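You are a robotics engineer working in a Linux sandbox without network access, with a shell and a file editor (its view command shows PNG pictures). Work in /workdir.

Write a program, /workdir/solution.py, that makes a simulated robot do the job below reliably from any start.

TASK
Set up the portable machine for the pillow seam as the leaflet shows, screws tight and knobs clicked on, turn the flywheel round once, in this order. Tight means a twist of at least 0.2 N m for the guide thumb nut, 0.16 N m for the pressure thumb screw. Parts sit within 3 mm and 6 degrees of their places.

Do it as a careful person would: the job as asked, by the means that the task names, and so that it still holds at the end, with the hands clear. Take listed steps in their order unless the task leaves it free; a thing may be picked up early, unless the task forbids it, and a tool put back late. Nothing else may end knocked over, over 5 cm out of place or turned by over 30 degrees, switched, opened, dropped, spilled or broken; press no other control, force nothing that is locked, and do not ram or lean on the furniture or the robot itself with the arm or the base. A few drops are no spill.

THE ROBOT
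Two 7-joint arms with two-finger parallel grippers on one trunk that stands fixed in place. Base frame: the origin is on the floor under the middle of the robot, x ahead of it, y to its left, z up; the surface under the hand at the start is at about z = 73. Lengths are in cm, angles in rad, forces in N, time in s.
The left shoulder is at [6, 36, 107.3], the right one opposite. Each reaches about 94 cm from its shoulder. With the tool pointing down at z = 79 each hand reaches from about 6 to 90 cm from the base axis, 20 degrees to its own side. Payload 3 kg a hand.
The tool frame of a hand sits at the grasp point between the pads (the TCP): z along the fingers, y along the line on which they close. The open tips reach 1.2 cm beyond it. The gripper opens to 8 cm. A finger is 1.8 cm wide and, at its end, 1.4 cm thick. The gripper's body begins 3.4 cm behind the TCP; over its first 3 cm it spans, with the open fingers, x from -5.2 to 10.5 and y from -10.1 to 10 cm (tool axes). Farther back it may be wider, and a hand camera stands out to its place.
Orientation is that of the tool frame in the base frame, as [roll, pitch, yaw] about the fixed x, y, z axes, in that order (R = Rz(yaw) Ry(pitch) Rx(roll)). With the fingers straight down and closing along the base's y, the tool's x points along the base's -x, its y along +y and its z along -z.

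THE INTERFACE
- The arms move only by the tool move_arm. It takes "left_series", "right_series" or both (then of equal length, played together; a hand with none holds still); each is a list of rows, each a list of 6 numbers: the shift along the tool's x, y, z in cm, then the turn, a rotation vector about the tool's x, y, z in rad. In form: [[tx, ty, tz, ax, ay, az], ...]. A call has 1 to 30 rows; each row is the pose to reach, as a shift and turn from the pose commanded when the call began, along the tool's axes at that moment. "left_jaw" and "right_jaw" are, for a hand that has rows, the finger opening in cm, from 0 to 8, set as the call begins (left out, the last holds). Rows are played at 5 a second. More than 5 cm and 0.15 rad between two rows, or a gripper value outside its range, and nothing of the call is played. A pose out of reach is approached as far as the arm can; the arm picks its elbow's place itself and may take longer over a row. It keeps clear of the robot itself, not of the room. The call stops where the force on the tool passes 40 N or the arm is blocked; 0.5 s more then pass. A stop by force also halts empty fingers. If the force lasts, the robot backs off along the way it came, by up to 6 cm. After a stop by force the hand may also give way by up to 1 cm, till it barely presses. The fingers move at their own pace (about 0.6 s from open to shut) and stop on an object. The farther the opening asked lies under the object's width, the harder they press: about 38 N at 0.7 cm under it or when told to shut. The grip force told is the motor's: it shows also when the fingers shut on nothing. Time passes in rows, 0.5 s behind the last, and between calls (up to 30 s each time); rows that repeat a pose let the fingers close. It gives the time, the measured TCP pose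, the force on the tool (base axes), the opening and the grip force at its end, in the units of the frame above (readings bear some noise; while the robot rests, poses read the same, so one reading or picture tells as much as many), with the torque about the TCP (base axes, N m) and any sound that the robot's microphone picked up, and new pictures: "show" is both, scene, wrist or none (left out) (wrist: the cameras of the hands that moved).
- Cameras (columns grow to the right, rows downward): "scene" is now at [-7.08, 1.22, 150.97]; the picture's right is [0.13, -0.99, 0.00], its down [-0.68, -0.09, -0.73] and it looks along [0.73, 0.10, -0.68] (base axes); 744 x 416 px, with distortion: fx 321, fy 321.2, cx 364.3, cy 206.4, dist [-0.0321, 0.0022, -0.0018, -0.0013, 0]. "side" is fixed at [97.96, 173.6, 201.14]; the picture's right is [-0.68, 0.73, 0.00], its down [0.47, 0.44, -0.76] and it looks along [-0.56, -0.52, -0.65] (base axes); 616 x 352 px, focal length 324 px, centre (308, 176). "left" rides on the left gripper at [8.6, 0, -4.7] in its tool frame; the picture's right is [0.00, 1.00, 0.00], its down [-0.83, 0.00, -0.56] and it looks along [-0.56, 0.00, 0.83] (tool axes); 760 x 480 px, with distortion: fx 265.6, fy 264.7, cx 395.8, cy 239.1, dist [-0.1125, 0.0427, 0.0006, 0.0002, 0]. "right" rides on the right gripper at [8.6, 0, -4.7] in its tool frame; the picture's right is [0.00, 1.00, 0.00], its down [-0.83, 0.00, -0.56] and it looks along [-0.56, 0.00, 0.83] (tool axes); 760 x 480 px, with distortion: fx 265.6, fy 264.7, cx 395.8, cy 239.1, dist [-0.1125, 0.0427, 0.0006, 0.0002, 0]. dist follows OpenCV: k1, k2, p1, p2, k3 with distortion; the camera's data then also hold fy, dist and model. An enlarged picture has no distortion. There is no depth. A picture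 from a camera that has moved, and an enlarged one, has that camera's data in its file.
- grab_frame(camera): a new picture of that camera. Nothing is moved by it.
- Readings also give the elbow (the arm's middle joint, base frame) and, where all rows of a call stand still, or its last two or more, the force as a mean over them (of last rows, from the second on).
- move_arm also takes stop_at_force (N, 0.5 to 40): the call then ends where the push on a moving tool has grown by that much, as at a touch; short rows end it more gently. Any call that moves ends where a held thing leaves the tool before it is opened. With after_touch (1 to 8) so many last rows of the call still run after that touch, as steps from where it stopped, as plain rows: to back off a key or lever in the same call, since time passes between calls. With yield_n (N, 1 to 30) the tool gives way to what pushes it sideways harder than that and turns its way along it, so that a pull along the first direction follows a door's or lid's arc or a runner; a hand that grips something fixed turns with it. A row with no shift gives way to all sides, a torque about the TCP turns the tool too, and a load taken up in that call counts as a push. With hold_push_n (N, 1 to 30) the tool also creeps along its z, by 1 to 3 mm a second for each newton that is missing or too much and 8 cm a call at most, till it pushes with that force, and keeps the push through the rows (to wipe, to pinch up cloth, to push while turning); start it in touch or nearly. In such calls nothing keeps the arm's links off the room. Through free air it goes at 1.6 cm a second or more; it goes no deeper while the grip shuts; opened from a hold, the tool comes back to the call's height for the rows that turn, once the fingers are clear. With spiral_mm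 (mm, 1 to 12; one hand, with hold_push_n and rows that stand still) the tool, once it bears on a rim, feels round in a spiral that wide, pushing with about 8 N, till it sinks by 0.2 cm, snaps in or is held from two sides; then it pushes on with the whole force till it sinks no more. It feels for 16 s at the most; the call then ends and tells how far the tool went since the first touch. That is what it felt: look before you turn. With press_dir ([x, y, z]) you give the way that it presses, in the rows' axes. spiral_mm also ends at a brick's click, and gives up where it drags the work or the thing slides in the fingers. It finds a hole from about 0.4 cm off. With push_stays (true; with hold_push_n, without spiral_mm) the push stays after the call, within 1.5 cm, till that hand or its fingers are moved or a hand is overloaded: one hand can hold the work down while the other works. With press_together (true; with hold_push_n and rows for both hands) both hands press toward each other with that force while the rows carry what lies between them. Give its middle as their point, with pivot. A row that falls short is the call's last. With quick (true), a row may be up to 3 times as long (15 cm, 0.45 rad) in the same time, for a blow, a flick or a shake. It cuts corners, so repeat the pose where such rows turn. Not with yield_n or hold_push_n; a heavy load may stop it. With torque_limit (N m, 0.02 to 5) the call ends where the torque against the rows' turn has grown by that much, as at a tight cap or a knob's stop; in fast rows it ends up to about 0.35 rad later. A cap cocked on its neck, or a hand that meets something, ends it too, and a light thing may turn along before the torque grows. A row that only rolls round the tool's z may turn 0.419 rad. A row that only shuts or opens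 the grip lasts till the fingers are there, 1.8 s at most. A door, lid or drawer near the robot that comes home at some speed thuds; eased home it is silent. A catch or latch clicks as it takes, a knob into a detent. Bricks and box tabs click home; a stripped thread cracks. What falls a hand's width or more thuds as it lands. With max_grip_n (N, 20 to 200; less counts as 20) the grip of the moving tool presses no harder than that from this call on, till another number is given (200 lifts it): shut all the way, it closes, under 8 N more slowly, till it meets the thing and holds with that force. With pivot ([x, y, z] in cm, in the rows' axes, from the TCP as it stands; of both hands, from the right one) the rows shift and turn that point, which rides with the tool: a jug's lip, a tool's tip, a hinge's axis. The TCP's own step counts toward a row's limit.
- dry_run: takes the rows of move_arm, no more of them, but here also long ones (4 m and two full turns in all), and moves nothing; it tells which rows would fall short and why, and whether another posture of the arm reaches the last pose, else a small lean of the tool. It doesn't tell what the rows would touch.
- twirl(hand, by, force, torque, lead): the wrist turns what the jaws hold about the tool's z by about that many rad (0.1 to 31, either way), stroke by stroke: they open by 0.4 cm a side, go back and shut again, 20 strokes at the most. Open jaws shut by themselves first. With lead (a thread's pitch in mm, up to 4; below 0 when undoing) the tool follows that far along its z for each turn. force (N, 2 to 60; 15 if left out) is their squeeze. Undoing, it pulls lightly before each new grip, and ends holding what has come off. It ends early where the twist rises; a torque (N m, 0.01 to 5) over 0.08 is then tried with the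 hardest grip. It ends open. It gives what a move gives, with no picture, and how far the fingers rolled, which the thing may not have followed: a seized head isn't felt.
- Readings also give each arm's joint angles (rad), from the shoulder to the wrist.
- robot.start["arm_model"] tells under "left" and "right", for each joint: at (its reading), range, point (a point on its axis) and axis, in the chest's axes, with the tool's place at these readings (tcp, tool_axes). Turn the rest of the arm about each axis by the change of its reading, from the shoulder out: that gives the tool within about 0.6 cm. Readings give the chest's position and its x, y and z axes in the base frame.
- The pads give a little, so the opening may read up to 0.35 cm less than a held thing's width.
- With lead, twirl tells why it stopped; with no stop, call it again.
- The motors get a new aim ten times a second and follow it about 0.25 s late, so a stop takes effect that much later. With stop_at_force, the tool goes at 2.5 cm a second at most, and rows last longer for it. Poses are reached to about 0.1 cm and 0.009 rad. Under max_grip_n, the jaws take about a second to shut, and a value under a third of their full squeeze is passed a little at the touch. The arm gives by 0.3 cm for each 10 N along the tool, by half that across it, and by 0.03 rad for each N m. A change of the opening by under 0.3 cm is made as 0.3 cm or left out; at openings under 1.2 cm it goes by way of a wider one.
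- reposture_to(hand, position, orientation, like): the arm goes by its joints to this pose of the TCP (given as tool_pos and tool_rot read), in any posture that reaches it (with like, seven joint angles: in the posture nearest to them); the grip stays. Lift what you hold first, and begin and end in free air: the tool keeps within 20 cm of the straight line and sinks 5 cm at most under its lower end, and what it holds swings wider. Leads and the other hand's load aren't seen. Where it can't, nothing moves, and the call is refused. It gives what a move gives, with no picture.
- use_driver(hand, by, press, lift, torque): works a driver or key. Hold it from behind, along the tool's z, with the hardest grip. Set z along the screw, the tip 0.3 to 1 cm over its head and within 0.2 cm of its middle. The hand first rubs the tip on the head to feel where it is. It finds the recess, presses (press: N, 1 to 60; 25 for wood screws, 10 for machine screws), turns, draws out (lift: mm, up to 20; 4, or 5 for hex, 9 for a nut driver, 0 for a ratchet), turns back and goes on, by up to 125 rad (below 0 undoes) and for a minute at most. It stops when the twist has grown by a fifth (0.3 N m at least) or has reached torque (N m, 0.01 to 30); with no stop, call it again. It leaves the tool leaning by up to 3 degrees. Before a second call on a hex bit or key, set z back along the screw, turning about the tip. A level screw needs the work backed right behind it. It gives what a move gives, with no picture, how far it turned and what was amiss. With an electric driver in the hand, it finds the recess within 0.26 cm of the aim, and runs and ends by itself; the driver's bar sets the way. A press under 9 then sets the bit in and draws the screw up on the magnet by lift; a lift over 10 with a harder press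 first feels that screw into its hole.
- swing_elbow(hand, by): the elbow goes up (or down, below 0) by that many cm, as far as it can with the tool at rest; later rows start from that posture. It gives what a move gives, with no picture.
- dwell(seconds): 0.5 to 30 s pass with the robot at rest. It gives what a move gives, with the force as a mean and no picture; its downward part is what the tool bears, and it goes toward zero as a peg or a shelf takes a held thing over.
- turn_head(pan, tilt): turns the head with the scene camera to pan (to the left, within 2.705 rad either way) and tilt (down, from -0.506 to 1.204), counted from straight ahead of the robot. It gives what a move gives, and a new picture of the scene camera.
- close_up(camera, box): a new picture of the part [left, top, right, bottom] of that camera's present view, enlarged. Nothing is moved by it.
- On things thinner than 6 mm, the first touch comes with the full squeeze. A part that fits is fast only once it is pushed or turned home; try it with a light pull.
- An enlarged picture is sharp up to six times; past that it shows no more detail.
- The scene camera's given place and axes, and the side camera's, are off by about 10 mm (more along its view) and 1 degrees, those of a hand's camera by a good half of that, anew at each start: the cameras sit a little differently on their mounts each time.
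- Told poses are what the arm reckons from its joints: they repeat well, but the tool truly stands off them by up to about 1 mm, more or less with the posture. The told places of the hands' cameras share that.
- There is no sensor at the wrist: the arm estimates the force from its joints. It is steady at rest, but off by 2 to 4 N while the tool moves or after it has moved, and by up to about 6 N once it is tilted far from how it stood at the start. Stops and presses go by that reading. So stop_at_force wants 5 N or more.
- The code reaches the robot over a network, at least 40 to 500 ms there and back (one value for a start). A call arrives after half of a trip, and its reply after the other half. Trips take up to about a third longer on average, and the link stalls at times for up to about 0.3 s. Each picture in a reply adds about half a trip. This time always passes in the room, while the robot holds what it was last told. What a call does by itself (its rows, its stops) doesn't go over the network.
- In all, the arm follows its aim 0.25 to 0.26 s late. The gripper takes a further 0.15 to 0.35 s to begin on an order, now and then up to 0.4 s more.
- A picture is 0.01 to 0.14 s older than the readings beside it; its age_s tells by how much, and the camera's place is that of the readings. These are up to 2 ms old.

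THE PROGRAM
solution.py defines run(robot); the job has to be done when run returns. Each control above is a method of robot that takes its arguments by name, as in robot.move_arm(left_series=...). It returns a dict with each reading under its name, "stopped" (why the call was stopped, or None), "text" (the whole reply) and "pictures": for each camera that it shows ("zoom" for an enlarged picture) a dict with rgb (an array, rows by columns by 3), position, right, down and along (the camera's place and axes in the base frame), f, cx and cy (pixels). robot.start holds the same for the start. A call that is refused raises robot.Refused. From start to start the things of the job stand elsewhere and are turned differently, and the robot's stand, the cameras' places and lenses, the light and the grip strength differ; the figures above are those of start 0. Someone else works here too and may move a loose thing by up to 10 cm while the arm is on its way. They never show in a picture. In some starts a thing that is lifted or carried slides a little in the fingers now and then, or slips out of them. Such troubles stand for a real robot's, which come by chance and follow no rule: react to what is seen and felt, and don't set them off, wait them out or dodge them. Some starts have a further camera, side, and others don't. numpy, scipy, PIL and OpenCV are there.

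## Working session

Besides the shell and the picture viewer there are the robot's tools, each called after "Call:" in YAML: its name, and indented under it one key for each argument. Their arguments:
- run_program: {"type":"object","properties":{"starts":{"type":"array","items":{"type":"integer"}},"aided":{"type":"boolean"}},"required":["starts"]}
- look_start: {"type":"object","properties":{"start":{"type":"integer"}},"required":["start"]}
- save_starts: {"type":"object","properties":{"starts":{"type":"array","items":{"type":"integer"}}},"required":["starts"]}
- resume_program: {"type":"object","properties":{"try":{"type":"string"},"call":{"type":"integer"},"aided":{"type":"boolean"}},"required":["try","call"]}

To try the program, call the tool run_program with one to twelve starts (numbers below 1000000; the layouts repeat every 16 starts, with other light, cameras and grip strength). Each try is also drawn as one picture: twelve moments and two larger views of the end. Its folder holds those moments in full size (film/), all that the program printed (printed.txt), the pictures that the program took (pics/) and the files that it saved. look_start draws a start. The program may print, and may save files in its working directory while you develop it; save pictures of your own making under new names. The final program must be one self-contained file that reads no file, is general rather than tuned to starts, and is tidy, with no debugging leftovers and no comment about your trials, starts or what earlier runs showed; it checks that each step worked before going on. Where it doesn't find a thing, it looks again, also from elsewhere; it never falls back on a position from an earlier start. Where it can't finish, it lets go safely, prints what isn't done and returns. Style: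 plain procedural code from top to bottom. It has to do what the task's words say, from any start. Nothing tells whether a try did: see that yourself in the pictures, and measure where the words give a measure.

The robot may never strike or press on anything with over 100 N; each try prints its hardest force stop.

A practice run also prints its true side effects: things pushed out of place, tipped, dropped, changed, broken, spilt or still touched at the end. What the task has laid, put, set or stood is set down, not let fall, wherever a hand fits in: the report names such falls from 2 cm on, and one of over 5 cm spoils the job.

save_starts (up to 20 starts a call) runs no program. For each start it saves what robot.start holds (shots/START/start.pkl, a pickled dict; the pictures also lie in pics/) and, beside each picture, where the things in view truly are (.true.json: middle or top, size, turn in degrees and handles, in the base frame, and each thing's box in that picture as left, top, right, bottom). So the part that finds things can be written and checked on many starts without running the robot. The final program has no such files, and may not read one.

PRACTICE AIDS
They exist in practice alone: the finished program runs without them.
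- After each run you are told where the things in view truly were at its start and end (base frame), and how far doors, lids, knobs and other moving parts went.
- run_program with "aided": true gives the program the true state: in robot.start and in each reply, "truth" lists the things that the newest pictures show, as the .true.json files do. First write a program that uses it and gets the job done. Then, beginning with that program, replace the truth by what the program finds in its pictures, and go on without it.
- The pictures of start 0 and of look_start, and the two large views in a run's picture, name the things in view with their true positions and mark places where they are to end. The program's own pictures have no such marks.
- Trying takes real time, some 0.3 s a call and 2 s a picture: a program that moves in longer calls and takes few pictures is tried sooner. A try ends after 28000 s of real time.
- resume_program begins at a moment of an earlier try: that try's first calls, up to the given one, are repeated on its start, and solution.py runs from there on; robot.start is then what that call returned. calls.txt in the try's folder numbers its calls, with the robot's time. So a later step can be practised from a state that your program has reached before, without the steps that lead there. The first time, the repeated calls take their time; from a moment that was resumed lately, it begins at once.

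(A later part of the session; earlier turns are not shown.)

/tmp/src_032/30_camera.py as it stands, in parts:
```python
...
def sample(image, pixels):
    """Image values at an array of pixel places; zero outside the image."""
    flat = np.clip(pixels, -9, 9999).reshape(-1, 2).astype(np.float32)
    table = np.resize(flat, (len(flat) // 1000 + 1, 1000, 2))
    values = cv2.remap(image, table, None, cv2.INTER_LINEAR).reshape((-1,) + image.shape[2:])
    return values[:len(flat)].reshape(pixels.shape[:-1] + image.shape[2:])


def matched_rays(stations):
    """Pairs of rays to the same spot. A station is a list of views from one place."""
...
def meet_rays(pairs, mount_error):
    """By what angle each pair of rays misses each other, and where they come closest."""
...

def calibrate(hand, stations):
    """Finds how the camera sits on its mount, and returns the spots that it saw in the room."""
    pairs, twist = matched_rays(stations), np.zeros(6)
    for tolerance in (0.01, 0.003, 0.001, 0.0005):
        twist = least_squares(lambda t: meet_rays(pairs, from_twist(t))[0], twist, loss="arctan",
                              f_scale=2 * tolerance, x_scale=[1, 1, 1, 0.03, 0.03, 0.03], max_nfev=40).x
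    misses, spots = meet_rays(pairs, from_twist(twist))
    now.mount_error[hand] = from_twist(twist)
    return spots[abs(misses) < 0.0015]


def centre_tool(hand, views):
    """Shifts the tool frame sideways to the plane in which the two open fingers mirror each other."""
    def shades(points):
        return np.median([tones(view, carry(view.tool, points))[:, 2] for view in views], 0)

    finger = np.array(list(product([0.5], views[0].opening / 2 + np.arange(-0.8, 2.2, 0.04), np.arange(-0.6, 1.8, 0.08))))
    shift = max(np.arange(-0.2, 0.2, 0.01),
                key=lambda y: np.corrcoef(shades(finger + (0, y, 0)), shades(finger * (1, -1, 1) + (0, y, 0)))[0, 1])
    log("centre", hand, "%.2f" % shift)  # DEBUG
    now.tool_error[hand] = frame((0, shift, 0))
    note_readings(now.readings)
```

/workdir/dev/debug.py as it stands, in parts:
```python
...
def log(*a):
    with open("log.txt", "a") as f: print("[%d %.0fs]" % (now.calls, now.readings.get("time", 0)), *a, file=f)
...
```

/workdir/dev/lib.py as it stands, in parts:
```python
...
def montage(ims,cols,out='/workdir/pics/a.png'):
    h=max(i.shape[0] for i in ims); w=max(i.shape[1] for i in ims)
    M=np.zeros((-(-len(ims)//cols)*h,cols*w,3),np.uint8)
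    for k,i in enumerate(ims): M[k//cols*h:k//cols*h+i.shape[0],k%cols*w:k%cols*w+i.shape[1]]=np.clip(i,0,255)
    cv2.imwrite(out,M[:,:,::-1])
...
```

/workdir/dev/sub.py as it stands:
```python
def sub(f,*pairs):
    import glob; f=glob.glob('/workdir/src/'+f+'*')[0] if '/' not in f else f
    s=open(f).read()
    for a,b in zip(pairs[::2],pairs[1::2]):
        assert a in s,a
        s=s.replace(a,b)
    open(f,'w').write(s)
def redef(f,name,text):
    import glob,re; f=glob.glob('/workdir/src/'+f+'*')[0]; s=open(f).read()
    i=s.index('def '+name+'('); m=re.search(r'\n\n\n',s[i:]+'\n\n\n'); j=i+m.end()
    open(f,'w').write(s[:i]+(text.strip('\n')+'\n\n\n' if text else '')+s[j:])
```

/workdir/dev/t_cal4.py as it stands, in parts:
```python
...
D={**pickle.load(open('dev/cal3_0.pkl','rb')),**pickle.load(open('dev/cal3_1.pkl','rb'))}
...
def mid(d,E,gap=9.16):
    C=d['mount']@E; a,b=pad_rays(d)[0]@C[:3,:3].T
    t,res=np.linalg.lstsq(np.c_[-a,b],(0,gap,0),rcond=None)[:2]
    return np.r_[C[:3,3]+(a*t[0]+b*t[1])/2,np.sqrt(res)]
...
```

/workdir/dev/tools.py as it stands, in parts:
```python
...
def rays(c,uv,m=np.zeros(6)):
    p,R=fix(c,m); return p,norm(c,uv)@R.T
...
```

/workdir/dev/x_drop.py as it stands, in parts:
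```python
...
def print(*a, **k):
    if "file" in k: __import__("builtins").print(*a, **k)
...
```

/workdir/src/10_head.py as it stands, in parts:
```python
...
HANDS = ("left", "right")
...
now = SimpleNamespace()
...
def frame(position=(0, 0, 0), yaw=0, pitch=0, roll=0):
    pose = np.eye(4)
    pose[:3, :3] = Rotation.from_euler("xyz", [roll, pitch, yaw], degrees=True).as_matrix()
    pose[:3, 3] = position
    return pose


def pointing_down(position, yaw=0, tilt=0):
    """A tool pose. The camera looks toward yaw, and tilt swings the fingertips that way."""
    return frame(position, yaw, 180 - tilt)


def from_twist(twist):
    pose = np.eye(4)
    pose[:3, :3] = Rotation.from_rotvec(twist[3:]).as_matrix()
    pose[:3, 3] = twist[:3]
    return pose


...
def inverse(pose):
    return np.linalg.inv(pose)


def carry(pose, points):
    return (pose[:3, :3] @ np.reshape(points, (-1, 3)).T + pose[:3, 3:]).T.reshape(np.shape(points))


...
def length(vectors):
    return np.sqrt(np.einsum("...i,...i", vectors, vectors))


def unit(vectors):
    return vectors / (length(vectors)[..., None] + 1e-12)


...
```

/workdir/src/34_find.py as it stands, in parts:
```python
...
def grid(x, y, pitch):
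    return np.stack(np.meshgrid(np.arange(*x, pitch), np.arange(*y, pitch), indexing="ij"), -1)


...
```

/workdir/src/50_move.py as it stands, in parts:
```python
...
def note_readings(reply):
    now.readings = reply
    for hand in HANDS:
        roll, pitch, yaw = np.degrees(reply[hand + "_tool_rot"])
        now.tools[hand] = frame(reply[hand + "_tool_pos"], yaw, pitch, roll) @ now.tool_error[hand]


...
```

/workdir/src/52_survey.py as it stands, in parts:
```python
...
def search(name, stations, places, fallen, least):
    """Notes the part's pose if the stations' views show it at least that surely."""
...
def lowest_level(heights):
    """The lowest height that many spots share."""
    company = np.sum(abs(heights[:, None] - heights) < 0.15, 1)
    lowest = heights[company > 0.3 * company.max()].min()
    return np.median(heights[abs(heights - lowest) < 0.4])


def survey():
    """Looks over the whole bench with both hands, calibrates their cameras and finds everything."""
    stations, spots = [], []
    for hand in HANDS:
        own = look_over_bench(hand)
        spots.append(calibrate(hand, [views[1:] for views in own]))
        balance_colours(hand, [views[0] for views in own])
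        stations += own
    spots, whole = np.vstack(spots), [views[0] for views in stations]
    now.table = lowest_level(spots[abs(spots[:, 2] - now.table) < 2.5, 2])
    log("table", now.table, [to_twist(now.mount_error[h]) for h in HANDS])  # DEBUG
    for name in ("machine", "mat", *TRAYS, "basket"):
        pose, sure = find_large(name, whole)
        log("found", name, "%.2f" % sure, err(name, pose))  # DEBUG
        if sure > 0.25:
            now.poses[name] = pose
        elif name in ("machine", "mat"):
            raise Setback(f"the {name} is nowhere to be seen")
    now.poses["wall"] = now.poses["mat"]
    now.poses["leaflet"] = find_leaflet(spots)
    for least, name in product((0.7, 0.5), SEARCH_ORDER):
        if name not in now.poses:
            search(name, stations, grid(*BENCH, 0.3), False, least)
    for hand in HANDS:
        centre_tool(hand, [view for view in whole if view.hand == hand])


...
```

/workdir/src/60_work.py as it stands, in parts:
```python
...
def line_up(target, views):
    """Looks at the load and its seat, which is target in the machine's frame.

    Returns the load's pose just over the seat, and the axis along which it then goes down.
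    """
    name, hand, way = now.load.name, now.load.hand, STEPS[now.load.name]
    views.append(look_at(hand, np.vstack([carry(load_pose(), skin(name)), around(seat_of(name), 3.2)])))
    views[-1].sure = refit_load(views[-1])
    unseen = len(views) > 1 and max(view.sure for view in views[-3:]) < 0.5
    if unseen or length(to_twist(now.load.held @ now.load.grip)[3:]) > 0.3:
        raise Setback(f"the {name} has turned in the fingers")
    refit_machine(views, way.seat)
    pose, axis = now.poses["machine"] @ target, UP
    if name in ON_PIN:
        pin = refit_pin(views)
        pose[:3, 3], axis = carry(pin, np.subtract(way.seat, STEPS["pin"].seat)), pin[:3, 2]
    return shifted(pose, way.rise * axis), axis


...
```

```bash
cd /workdir && cat > /tmp/a.py <<'EOF'
__name__='x'; exec(open('dev/t_cal4.py').read())
PADS=np.array([(-0.09,-4.58,0.27),(-0.09,4.58,0.27)])
def rays2(d):
    br=d['grey'].max(0); out=[];ar=[]
    p=carry(d['lens']@inverse(d['mount'])[:3],PADS)
    for corner in (p[:,:2]/p[:,2:]).astype(int)-75:
        w=br[corner[1]:corner[1]+150,corner[0]:corner[0]+150]
        dark=cv2.morphologyEx((w<np.percentile(w,(3,50)).mean()).astype(np.uint8),cv2.MORPH_OPEN,np.ones((5,5)))
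        n,lab,st,c=cv2.connectedComponentsWithStats(dark); k=1+st[1:,4].argmax()
        out.append((*(c[k]+corner),1)); ar.append(st[k,4])
    return np.array(out)@np.linalg.inv(d['lens']).T,ar
def off(d,rays,E):
    C=d['mount']@E; a,b=rays@C[:3,:3].T
    t=np.linalg.lstsq(np.c_[-a,b],PADS[1]-PADS[0],rcond=None)[0]
    return C[:3,3]+(a*t[0]+b*t[1])/2-PADS.mean(0)
O=np.array([off(d,rays2(d)[0],d['E']) for d in D.values()]); O1=np.array([mid(d,d['E'])[:3]-(-.09,0,.27) for d in D.values()])
A=np.array([rays2(d)[1] for d in D.values()]); print(np.median(O,0),O.std(0),(O-O1).std(0),abs(O-O1).max(0),np.sort(A[:,0]/A[:,1])[[0,1,2,-3,-2,-1]])
T=np.array([d['T'][1,3] for d in D.values()]); print(np.sort(O[:,1]-T)[[0,1,2,36,-3,-2,-1]])
ims=[]
for i in np.argsort(-length(O-O1-np.median(O-O1,0)))[:4]:
    d=list(D.values())[i]; print(list(D)[i],O[i]-O1[i],A[i]); ims.append(np.dstack([d['grey'].max(0)[300:480,190:600]]*3))
montage(ims,2)
EOF
python3 /tmp/a.py
```

```text
[-0.015  0.005  0.001] [0.097 0.082 0.069] [0.026 0.013 0.018] [0.208 0.104 0.143] [0.838 0.868 0.869 1.151 1.157 1.158]
[-0.145 -0.044 -0.036 -0.005  0.02   0.022  0.082]
('044_start169', 'right') [-0.208  0.104  0.143] [3815 4388]
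('041_start157', 'left') [-0.073  0.029  0.047] [4196 3914]
('044_start171', 'right') [-0.06  -0.027  0.036] [4683 4963]
('041_start156', 'left') [-0.042  0.02   0.025] [4755 4240]
```

View /workdir/pics/a.png

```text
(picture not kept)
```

```bash
cd /workdir && cat > /tmp/b.py <<'EOF'
exec(open('/tmp/a.py').read().split('O=np.array')[0])
def rays2(d):
    br=d['grey'].max(0)
    dark=cv2.morphologyEx((br<np.percentile(br,(.4,50)).mean()).astype(np.uint8),cv2.MORPH_OPEN,np.ones((9,9)))
    c=cv2.connectedComponentsWithStats(dark)[3][1:]
    rays=unit(np.c_[c,np.ones(len(c))]@np.linalg.inv(d['lens']).T)
    return rays[np.argmax(carry(inverse(d['mount']),PADS)@rays.T,1)],len(c)
RAYS={k:rays2(d)[0] for k,d in D.items()}
O=np.array([off(d,RAYS[k],d['E']) for k,d in D.items()]); O1=np.array([mid(d,d['E'])[:3]-(-.09,0,.27) for d in D.values()])
print(np.median(O,0),O.std(0),(O-O1).std(0),abs(O-O1).max(0),np.bincount([rays2(d)[1] for d in D.values()]))
Y={}
for (r,h),d in D.items():
    R=None;e=[]
    for l in open('runs/'+r+'/log.txt'):
        m=re.search(r'plan \D*?([lr])\(\S+ y(\S+) t(\S+)',l)
        if m: R=pointing_down((0,0,0),float(m[2]),float(m[3]))[:3,:3] if m[1]==h[0] and abs(float(m[3]))<50 else None
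        m=re.search(r'seen (\S+) \[.*?\] ERR \[(.*?)\]',l)
        if m and R is not None and float(m[1])>.6: e.append(np.array([float(x) for x in m[2].split()])@R)
    if len(e)>8: Y[r,h]=np.median(e,0)-off(d,RAYS[r,h],d['E'])
def cal(d,rays,w):
    tw=np.zeros(6)
    for tol in (0.02,0.006,0.002,0.001):
        f=lambda t: np.r_[np.tanh(meet_rays(d['pairs'],from_twist(t))[0]/tol),w*off(d,rays,from_twist(t))]
        tw=least_squares(f,tw,x_scale=[1,1,1,.03,.03,.03],max_nfev=40).x
    return from_twist(tw)
for w in eval(sys.argv[1]):
    t=time.time(); E={k:cal(d,RAYS[k],w) if w else d['E'] for k,d in D.items()}
    N=np.array([Y[k]+off(D[k],RAYS[k],E[k]) for k in Y]); Z=[];I=[]
    for k,d in D.items():
        m,s=meet_rays(d['pairs'],E[k]); z=s[abs(m)<.0015,2]; Z.append(lowest_level(z[abs(z-73)<2.5])-73); I.append(len(z))
    Z=np.array(Z); F=np.array([off(D[k],RAYS[k],E[k]) for k in D])
    print(w,'err mean',N.mean(0),'std',N.std(0),'max',abs(N).max(0),'table %.3f %.3f'%(np.median(Z),np.median(abs(Z))),np.sort(Z)[[0,1,-3,-2,-1]],'inl',int(np.mean(I)),min(I),'left',F.std(0),'%.0fs'%(time.time()-t),flush=True)
EOF
python3 /tmp/b.py "(0,20,80)" > /tmp/o1 & python3 /tmp/b.py "(40,200)" >/tmp/o2; wait; cat /tmp/o1 /tmp/o2
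```

```text
[-0.003  0.009 -0.   ] [0.157 0.113 0.222] [0.129 0.081 0.213] [1.111 0.7   1.841] [ 0  0  0  0 11 20  9 12  6  7  4  3  2]
0 err mean [-0.006  0.012 -0.046] std [0.057 0.074 0.082] max [0.14  0.234 0.373] table 0.036 0.048 [-0.246 -0.149  0.153  0.229  0.336] inl 530 224 left [0.157 0.113 0.222] 0s
20 err mean [-0.02   0.007 -0.016] std [0.122 0.101 0.228] max [0.934 0.633 1.739] table 0.036 0.048 [-1.893 -0.259  0.137  0.22   0.331] inl 525 224 left [0.07  0.064 0.047] 17s
80 err mean [-0.011  0.013 -0.018] std [0.135 0.098 0.226] max [1.034 0.656 1.753] table 0.038 0.053 [-1.907 -0.296  0.168  0.185  0.296] inl 520 209 left [0.026 0.025 0.014] 18s
[-0.003  0.009 -0.   ] [0.157 0.113 0.222] [0.129 0.081 0.213] [1.111 0.7   1.841] [ 0  0  0  0 11 20  9 12  6  7  4  3  2]
40 err mean [-0.016  0.009 -0.017] std [0.131 0.099 0.227] max [1.012 0.649 1.751] table 0.033 0.045 [-1.919 -0.266  0.142  0.202  0.321] inl 524 219 left [0.049 0.047 0.031] 17s
200 err mean [-0.008  0.014 -0.017] std [0.138 0.099 0.226] max [1.039 0.658 1.754] table 0.032 0.059 [-1.905 -0.354  0.182  0.184  0.297] inl 508 208 left [0.005 0.005 0.003] 19s
```

```bash
cd /workdir && python3 - <<'EOF'
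s=open('/tmp/b.py').read()
i,j=s.index('def rays2'),s.index('RAYS=')
s=s[:i]+'''def rays2(d):
    view=SimpleNamespace(lens=d['lens']); br=d['grey'].max(0); out=[]; n=[]
    for ray in carry(inverse(d['mount']),PADS):
        for half in (0.25,0.2,0.2):
            rays=ray/ray[2]+np.dstack([*np.mgrid[-half:half:0.002,-half:half:0.002]])@np.eye(2,3)
            sh=sample(br,(rays@d['lens'].T)[...,:2])
            dark=cv2.morphologyEx((sh<np.percentile(sh,(3,60)).mean()).astype(np.uint8),cv2.MORPH_OPEN,np.ones((15,15)))
            lab=cv2.connectedComponents(dark)[1]; k=lab==np.bincount(lab[lab>0]).argmax()
            ray=rays[k].mean(0)
        out.append(ray); n.append(k.sum())
    return np.array(out),int(20*min(n)/max(n))
'''+s[j:]
open('/tmp/b.py','w').write(s)
EOF
python3 /tmp/b.py "(0,20,80)" > /tmp/o1 & python3 /tmp/b.py "(10,40,200)" >/tmp/o2; wait; cat /tmp/o1 /tmp/o2
```

```text
[-0.007  0.007 -0.   ] [0.097 0.083 0.069] [0.005 0.003 0.004] [0.028 0.008 0.015] [ 0  0  0  0  0  0  0  0  0  0  0  0  0  0  0  0  4  7 14 49]
0 err mean [-0.006  0.012 -0.046] std [0.057 0.074 0.082] max [0.14  0.234 0.373] table 0.036 0.048 [-0.246 -0.149  0.153  0.229  0.336] inl 530 224 left [0.097 0.083 0.069] 0s
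20 err mean [-0.006  0.017 -0.044] std [0.046 0.063 0.067] max [0.117 0.159 0.224] table 0.039 0.048 [-0.259 -0.151  0.137  0.219  0.331] inl 532 224 left [0.068 0.064 0.047] 16s
80 err mean [ 0.005  0.023 -0.045] std [0.045 0.053 0.054] max [0.107 0.187 0.253] table 0.038 0.052 [-0.293 -0.194  0.166  0.184  0.294] inl 527 209 left [0.026 0.025 0.014] 17s
[-0.007  0.007 -0.   ] [0.097 0.083 0.069] [0.005 0.003 0.004] [0.028 0.008 0.015] [ 0  0  0  0  0  0  0  0  0  0  0  0  0  0  0  0  4  7 14 49]
10 err mean [-0.008  0.016 -0.044] std [0.05  0.066 0.072] max [0.12  0.151 0.218] table 0.040 0.049 [-0.255 -0.147  0.149  0.227  0.336] inl 532 224 left [0.078 0.07  0.054] 17s
40 err mean [-0.     0.019 -0.045] std [0.042 0.056 0.059] max [0.106 0.175 0.241] table 0.034 0.048 [-0.265 -0.172  0.142  0.202  0.319] inl 530 219 left [0.049 0.047 0.031] 17s
200 err mean [ 0.009  0.025 -0.045] std [0.052 0.052 0.053] max [0.113 0.191 0.257] table 0.033 0.055 [-0.359 -0.302  0.182  0.183  0.3  ] inl 515 208 left [0.005 0.005 0.003] 19s
```

```bash
cd /workdir && cp -r src src_044 && grep -n "on_bench\|def grid" -A0 src/*.py | cut -c1-190 && python3 - <<'EOF'
exec(open('dev/sub.py').read())
redef('30','calibrate','''def pad_ray(views, ray):
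    """The ray to the middle of the dark patch that all the views show near this ray."""
    darkness = 255 - np.max([view.image for view in views], (0, 3))
    for half in (0.25, 0.2, 0.2):
        rays = ray / ray[2] + grid((-half, half), (-half, half), 0.002) @ np.eye(2, 3)
        shades = sample(darkness, (rays @ views[0].lens.T)[..., :2])
        dark = cv2.morphologyEx(np.uint8(shades > np.percentile(shades, (40, 97)).mean()), cv2.MORPH_OPEN, np.ones((15, 15)))
        patches = cv2.connectedComponents(dark)[1]
        ray = rays[patches == np.bincount(patches[patches > 0]).argmax()].mean(0)
    return ray


def calibrate(hand, stations):
    """Finds how the camera sits on its mount, and returns the spots that it saw in the room.

    Rays to the same spot have to meet, and the black finger pads have to show about where they belong.
    What is left of their offset goes into the tool frame.
    """
    whole, mount = [views[0] for views in stations], now.first[hand].mount
    pads = np.array([(-0.09, side * (whole[0].opening / 2 + 0.58), 0.27) for side in (-1, 1)])
    pairs, rays = matched_rays([views[1:] for views in stations]), [pad_ray(whole, ray) for ray in carry(inverse(mount), pads)]

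    def pads_offset(twist):
        camera = mount @ from_twist(twist)
        a, b = rays @ camera[:3, :3].T
        far = np.linalg.lstsq(np.c_[-a, b], pads[1] - pads[0], rcond=None)[0]
        return camera[:3, 3] + far @ [a, b] / 2 - pads.mean(0)

    def errors(twist, tolerance):
        return np.r_[np.tanh(meet_rays(pairs, from_twist(twist))[0] / tolerance), 40 * pads_offset(twist)]

    best = np.zeros(6)
    for tolerance in (0.02, 0.006, 0.002, 0.001):
        best = least_squares(errors, best, args=(tolerance,), x_scale=[1, 1, 1, 0.03, 0.03, 0.03], max_nfev=40).x
    now.mount_error[hand], now.tool_error[hand] = from_twist(best), frame(pads_offset(best))
    log("centre", hand, "%.2f" % pads_offset(best)[1], pads_offset(best))  # DEBUG
    note_readings(now.readings)
    misses, spots = meet_rays(pairs, from_twist(best))
    return spots[abs(misses) < 0.0015]
''')
s=open('src/30_camera.py').read(); i=s.index('def centre_tool'); open('src/30_camera.py','w').write(s[:i])
sub('52','calibrate(hand, [views[1:] for views in own])','calibrate(hand, own)',
'''    for hand in HANDS:
        centre_tool(hand, [view for view in whole if view.hand == hand])
''','')
sub('60','max(view.sure for view in views[-3:]) < 0.5','max(view.sure for view in views[-3:]) < 0.5 - 0.1 * len(now.failed)')
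EOF
tail -8 src/30_camera.py | cat -A | tail -4; grep -n "view.tool\|\.tool\b" src/2*.py src/3*.py | cut -c1-170; sed -n 1,400p src/34_find.py
```

```text
src/34_find.py:81:def grid(x, y, pitch):
--
src/34_find.py:94:    votes = colour_map(colours, height, views, places, others) * (on_bench(places) if "mat" in now.poses else 1)
--
src/34_find.py:188:            maps[height, on_top] = votes * (raised > 10 if on_top else on_bench(places))
--
src/34_find.py:198:def on_bench(places):
--
src/42_plan.py:111:    places = places[on_bench(places - (radius + 1.5, 0)) & on_bench(places + (0, radius + 1.5))]
--
src/42_plan.py:159:    free = (rooms.min(0) > np.minimum(rooms[0], 0.3) - 0.05) & (floor_under(ends) == floor_under(body.mean(0))) & on_bench(ends[:, :2] - (5, 0))
--
src/42_plan.py:255:    return np.sum(z + 30 * (abs(x) < 25) * (y > -10) + 20 * ~on_bench(path[:, :2, 3] - (8, 0)) + 100 * ~on_bench(path[:, :2, 3] - (2, 0)))
--
src/42_plan.py:314:    free = (clearance(foot, obstacles("machine")) > 1.2) & on_bench(foot[..., :2] - (3, 0)).all(1)
    misses, spots = meet_rays(pairs, from_twist(best))$
    return spots[abs(misses) < 0.0015]$
$
$
src/20_shapes.py:91:    shapes = shapes + placed(hand_shapes(view.opening)[:7] + view.load, view.tool)
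# ---------------------------------------------------------------- finding things

BENCH = (25, 115), (-70, 95)     # the spans of x and y that are searched
FLAT = (0.6, 0.6, 0.2, 0.01, 0.01, 10)     # the doubt about a part whose lean is known


def solids(name):
    return [shape for shape in SHAPES[name] if shape.colour]


def is_round(name):
    return all(shape.round for shape in SHAPES[name])


@cache
def skin(name, spacing=0.4):
    return np.vstack([skin_of(shape, spacing) for shape in solids(name)])


def middle(name):
    return (skin(name).min(0) + skin(name).max(0)) / 2


def known_shapes(*but):
    return [shape for name, pose in now.poses.items() if name not in but + ("mat",)
            for shape in placed(SHAPES[name], pose)]


def tones(view, points):
    red, green, blue = np.log(sample(view.image, project(view, points)).T.astype(np.float32) + 12)
    tone = np.stack([red - green, blue - green, (red + green + blue) / 3], -1) - now.wood[view.hand]
    glare = np.minimum(green, blue + 0.1) > np.log(255)
    return np.where(glare[:, None], COLOURS["white"][:3], tone)


def likeness(tone, colours):
    return np.max([np.exp(-length((tone - COLOURS[c][:3]) / COLOURS[c][3:]) ** 3 / 2) for c in colours], 0)


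def balance_colours(hand, views):
    """Takes the warmest of the common colours on the table for its wood."""
    table = np.array(list(product(range(45, 100), range(-50, 65), [now.table])))
    tone = np.vstack([tones(view, table[in_sight(view, table, [])]) for view in views])
    warmth = tone[:, 0] - tone[:, 1]
    now.wood[hand] = now.wood[hand] + np.median(tone[warmth > np.percentile(warmth, 90) - 0.15], 0)


def colour_map(colours, height, views, places, hiders):
    """How well the views agree that each place, at this height, has one of the colours."""
    points = np.c_[places.reshape(-1, 2), np.broadcast_to(now.table + height, places.shape[:2]).ravel()]
    votes, voters = np.zeros(len(points)), np.full(len(points), 0.2)
    for view in views:
        seen = in_sight(view, points, hiders)
        weight = unit(camera_of(view)[:3, 3] - points[seen])[:, 2] ** 2
        votes[seen] += weight * likeness(tones(view, points[seen]), colours)
        voters[seen] += weight
    return (votes / voters).reshape(places.shape[:2]).astype(np.float32)


def likely_poses(footprint, turns, votes, places, count):
    """The best places and turns for a footprint (points in the plane) on a colour map, each with its score."""
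    pitch = places[1, 0, 0] - places[0, 0, 0]
    size = int((length(footprint).max() + 1.5) / pitch)
    found = []
    for yaw in turns:
        cells = np.round(carry(frame(yaw=yaw), np.pad(footprint, ((0, 0), (0, 1)))) / pitch).astype(int) + size
        inner = np.zeros((2 * size + 1, 2 * size + 1), np.float32)
        inner[cells[:, 0], cells[:, 1]] = 1
        inner = cv2.morphologyEx(inner, cv2.MORPH_CLOSE, np.ones((3, 3)))
        border = cv2.dilate(inner, np.ones((7, 7))) - inner
        score = cv2.filter2D(votes, -1, inner / inner.sum() - 0.8 * border / border.sum(), borderType=cv2.BORDER_CONSTANT)
        peaks = np.argwhere((score == cv2.dilate(score, np.ones((7, 7)))) & (score > 0.1))
        found += [(score[i, j], yaw, places[i, j]) for i, j in peaks]
    best = []
    for score, yaw, place in sorted(found, key=lambda entry: -entry[0]):
        if len(best) < count and all(length(place - p) > 1.5 or 25 < abs(yaw - y) < 335 for _, y, p in best):
            best.append((score, yaw, place))
    return [(score, frame((*place, now.table), yaw)) for score, yaw, place in best]


def grid(x, y, pitch):
    return np.stack(np.meshgrid(np.arange(*x, pitch), np.arange(*y, pitch), indexing="ij"), -1)


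def find_large(name, views):
    """Finds the mat, a tray, the basket or the machine by the colour of its top, then by its edges."""
    colours, top, height, turns = {
        "mat": (["mat"], 0, 0, range(-20, 21, 2)),
        "machine": (["slate"], 3, 4, range(0, 360, 3)),
        "wide tray": (["beige", "slate", "steel", "olive", "sky", "black"], 0, 1, range(-30, 31, 2)),
        "narrow tray": (["beige"], 0, 1, range(-30, 31, 2)),
        "basket": (["brown", "fabric"], 0, 5.5, range(-45, 45, 3))}[name]
    places, others = grid(*BENCH, 0.5), known_shapes(name)
    votes = colour_map(colours, height, views, places, others) * (on_bench(places) if "mat" in now.poses else 1)
    fits = [fit(SHAPES[name], pose, views, (2, 2, 0.05, 0.01, 0.01, 4), None, (1.5, 0.8, 0.4), others)
            for _, pose in likely_poses(skin_of(SHAPES[name][top], 0.3)[:, :2], turns, votes, places, 4)]
    return max(fits, key=lambda entry: entry[1], default=(None, 0))


def find_leaflet(spots):
    """The leaning plane that holds the most spots which belong to nothing known."""
    spots = spots[(spots[:, 2] > now.table + 3) & (np.min([distance_to(s, spots) for s in known_shapes()], 0) > 2)]
    planes = []
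    for yaw in range(-60, 61):
        stand = frame(now.table * UP, yaw)
        local = carry(inverse(stand), spots)
        foot = local[:, 0] - local[:, 2] * np.tan(np.radians(LEAFLET_LEAN))
        counts, borders = np.histogram(foot, np.arange(0, 150, 0.7))
        on = abs(foot - borders[counts.argmax()] - 0.35) < 0.7
        planes.append((on.sum(), stand @ frame((foot[on].mean(), np.percentile(local[on, 1], [7, 93]).mean(), 0))))
    return max(planes, key=lambda entry: entry[0])[1]


def floor_under(places, on_top=False):
    """The height of the table, of a tray's floor or of the machine's bed at each place; with on_top, also of its arm."""
    floor = np.full(places.shape[:-1], now.table)
    for name, number in (*product(TRAYS, [0]), *product(["machine"], range(2, 4 + on_top))):
        if name in now.poses:
            shape = placed(SHAPES[name], now.poses[name])[number]
            inside = distance_to(shape, np.insert(places[..., :2], 2, shape.pose[2, 3], -1)) < 0
            floor = np.where(inside, shape.pose[2, 3] + shape.half[2], floor)
    return floor


def kept_on_floor(name, pose):
    """The pose of a part that rests on a floor, brought near to that floor's known height."""
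    points = carry(pose, skin(name))
    gap = points[:, 2].min() - floor_under(points.mean(0))
    return shifted(pose, (np.clip(gap, -0.1, 0.2) - gap) * UP) if -0.55 < gap < 0.45 else pose


def fit_part(name, pose, views, doubt=(0.6, 0.6, 0.3, 8, 8, 10), reaches=(0.5, 0.3, 0.15, 0.08), axes=None):
    """Fits a part to the views. Returns its pose and how well edges and colours agree; on its seat that counts for more."""
    others = known_shapes(name)
    axes = frame(carry(pose, middle(name))) if axes is None else axes
    pose, share = fit(SHAPES[name], pose, views, doubt, axes, reaches, others)
    points, colours = carry(pose, skin(name)), {shape.colour for shape in solids(name)}
    inward = 0.9 * points + 0.1 * points.mean(0)
    seen = [(view, in_sight(view, points, others + placed(SHAPES[name], pose))) for view in views]
    likes = [likeness(tones(view, inward[keep]), colours) for view, keep in seen if keep.any()]
    return pose, share * min(1, 0.2 + 2 * np.concatenate(likes + [[0]]).mean()) * (1.2 if is_seated(name, pose) else 1)


def agreement(name, pose, views):
    """The share of a thing's edges that the views show where the pose puts them."""
    return fit(SHAPES[name], pose, views, (0.03, 0.03, 0.03, 0.1, 0.1, 0.1), None, (0.15, 0.08), known_shapes(name))[1]


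def levelled(name, pose):
    """The nearest pose in which a part can rest on a level floor, and by what angle it differs."""
    up, side = pose[2, :3], np.radians(PIN_LEAN if name == "pin" else 90)
    stable = [UP, -UP, np.sin(side) * unit(up * (1, 1, 0)) + np.cos(side) * UP] if is_round(name) else [*np.eye(3), *-np.eye(3)]
    nearest = max(stable, key=up.dot)
    angle = np.arccos(min(up @ nearest, 1))
    turn = from_twist(np.r_[middle(name), angle * unit(np.cross(nearest, up))])
    return pose @ turn @ frame(-middle(name)), np.degrees(angle)


def fit_resting(name, pose, views):
    """Fits a part that lies about. It is taken to lie level unless it clearly leans."""
    free = fit_part(name, pose, views)
    level, angle = levelled(name, free[0])
    if angle > 20:
        return free
    level = fit_part(name, level, views, FLAT)
    return level if level[1] > free[1] - 0.08 or angle < 4.5 else free


def leans_of(name, fallen):
    """The leans at which a part may lie."""
    if name == "pin":
        return 0, PIN_LEAN
    on_side = (90,) * (name not in ("plate", "cover", "guide", "felt"))
    return (0, *on_side, *(180,) * (name not in REVERSIBLE)) if fallen else (0,)


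def guesses(name, views, places, fallen):
    """Poses in which the part may lie, the likeliest first, going by colour."""
    found, maps = [], {}
    hiders = [shape for shape in known_shapes(name) if np.median(shape.half) > 2 and shape.half[2] > 1]
    for lean, on_top in product(leans_of(name, fallen), {False, fallen}):
        lying = frame(pitch=lean) @ frame(-middle(name))
        body = carry(lying, skin(name, 0.2))
        height = 4.2 if np.ptp(body[:, 2]) > 3.5 and name != "pin" else 1.6
        if (height, on_top) not in maps:
            raised = np.maximum(floor_under(places, on_top) - now.table - TRAY_FLOOR, 0)
            votes = colour_map({shape.colour for shape in solids(name)}, height + raised, views, places, hiders)
            maps[height, on_top] = votes * (raised > 10 if on_top else on_bench(places))
        turns = [0] if is_round(name) and lean % 180 == 0 else range(0, 360, 8)
        for score, pose in likely_poses(body[:, :2], turns, maps[height, on_top], places, 6 if on_top else 14):
            rise = floor_under(pose[:3, 3], on_top) - now.table - body[:, 2].min()
            for prop in (0.8, 0) if name in ("plate", "felt") else (0, 1.2) if fallen and not is_round(name) else (0,):
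                found.append((score, shifted(pose @ lying, (rise + prop) * UP)))
    likely = [pose for _, pose in sorted(found, key=lambda entry: -entry[0]) if not is_taken(name, pose)]
    return likely + [shifted(seat_of(name), height * UP) for height in (0.3, -STEPS[name].runs) if name in now.handled]


def on_bench(places):
    """Which places lie on the table top round the mat."""
    local = (places - now.poses["mat"][:2, 3]) @ now.poses["mat"][:2, :2]
    return np.all((local > (-24.3, -78)) & (local < (35, 55)), -1)


def seat_of(name):
    return now.poses["machine"] @ frame(STEPS[name].seat)


def equal_turns(name):
    """The turns about its upright after which a part is the same."""
    return range(0, 360, 15) if is_round(name) else (0, 180) if name in ("cover", "extension") else (0,)


def is_seated(name, pose):
    """Whether a part at this pose is on its seat, though it may yet have to be pushed or screwed home."""
    local, highest = inverse(seat_of(name)) @ pose, 0.25 if name in ("plate", "cover") else 0.5
    turn = min(abs((yaw_of(local) - equal + 180) % 360 - 180) for equal in equal_turns(name))
    return length(local[:2, 3]) < 0.5 and -STEPS[name].runs - 0.5 < local[2, 3] < highest and local[2, 2] > 0.985 and turn < 8


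def is_taken(name, pose):
    """Whether another thing is known to be at this place."""
    if is_seated(name, pose):
        return False
    points = carry(pose, 0.8 * skin(name) + 0.2 * middle(name))
    behind, aside, _ = carry(inverse(now.poses["leaflet"]), points.mean(0))
    if behind > 0.3 and abs(aside) < 27:
        return True
    return any(np.mean(distance_to(shape, points) < 0) > 0.05 for shape in obstacles(name, "leaflet", *TRAYS)
               if np.median(shape.half) > 0.5)


def is_pierced(name, pose, views):
    """Whether the middle of a round part's upper face differs from the ring round it. That tells the nut from the screw."""
    ring = np.array([(np.cos(a), np.sin(a), 0) for a in np.arange(0, 6.2, 0.5)])
    inner, outer = (carry(pose, radius * ring + 2 * middle(name) * (pose[2, 2] > 0)) for radius in (0.12, 0.65))
    contrasts = [length(np.median(tones(view, inner), 0) - np.median(tones(view, outer), 0))
                 for view in views if in_sight(view, outer, known_shapes(name)).all()]
    return np.mean(contrasts or [0]) > 0.15


def hollows_seen(name, pose, views):
    """How many more points on the rims of a part's hollows the views show than they lack."""
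    edges, balance = edges_of([shape for shape in SHAPES[name] if not shape.colour]), 0
    for view in views:
        points, along = outline(view, edges, pose)
        seen = in_sight(view, points, placed(SHAPES[name], pose) + known_shapes(name))
        if seen.any():
            _, offset, clearness, pixel = edge_offsets(view, points[seen], along[seen], 0.1)
            balance += np.sum(clearness * (abs(offset) < 0.04 + pixel) - 0.45)
    return balance


def right_way_up(name, found, views):
    """Of a fit and the fit of the part turned over, the one that the part's hollows speak for, or else the handier."""
    over = fit_resting(name, found[0] @ frame(2 * middle(name), pitch=180), views)
    if name in REVERSIBLE:
        return over if found[0][:3, 2] @ (-0.5, 0, 1) < 0 else found
    pose = max(found[0], over[0], key=lambda pose: hollows_seen(name, pose, views))
    return pose, max(found[1], over[1])


def variants(name, pose, fallen):
    """Other ways in which a part may lie about where a poor fit has put it: leaning on something, or on its side."""
    centre = carry(pose, middle(name))
    top = frame(centre + middle(name))
    poses = [top @ frame(pitch=pitch, roll=roll) @ inverse(top) @ pose for pitch, roll in ((0, 0), (25, 0), (-25, 0), (0, 25), (0, -25))]
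    if fallen and is_round(name) and 90 in leans_of(name, fallen):
        height = max(floor_under(centre) + solids(name)[0].half[0], centre[2] - 0.5)
        poses += [frame((*centre[:2], height), yaw, 90) @ frame(-middle(name)) for yaw in range(0, 180, 30)]
    return poses


def is_well_seen(name, pose, views):
    """Whether a good deal of a part at this pose is in sight from two places."""
    eyes = [view.told[:3, 3] for view in views if in_sight(view, carry(pose, skin(name)), known_shapes(name)).mean() > 0.5]
    return is_seated(name, pose) or (len(eyes) > 1 and length(np.ptp(eyes, axis=0)) > 3)


def find_part(name, rough_views, views, places, fallen):
    """Searches the places for a part, which may have fallen over. Returns its pose and how sure that is."""
    best = None, 0
    for guess in guesses(name, rough_views, places, fallen):
        near = [view for view in views if in_sight(view, carry(guess, [middle(name)]), [])[0]]
        fits = [fit_resting(name, guess, near)]
        if max(0.25, best[1] - 0.3) < fits[0][1] < (0.88 if fallen else 0.7):
            fits += [fit_resting(name, pose, near) for pose in variants(name, fits[0][0], fallen)]
        pose, sure = max(fits, key=lambda entry: entry[1] - 0.04 * (levelled(name, entry[0])[1] > 3))
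        if fallen and sure > 0.4 and name not in ("pin", "guide", "cover"):
            pose, sure = right_way_up(name, (pose, sure), near)
        if name in ("nut", "screw") and abs(pose[2, 2]) > 0.5 and is_pierced(name, pose, near) != (name == "nut" or pose[2, 2] < 0):
            sure /= 3
        if not is_well_seen(name, pose, near):
            sure *= 0.7
        if sure > best[1] and not is_taken(name, pose):
            best = pose, sure
        if best[1] > (0.9 if fallen else 0.8):
            break
    return best
```

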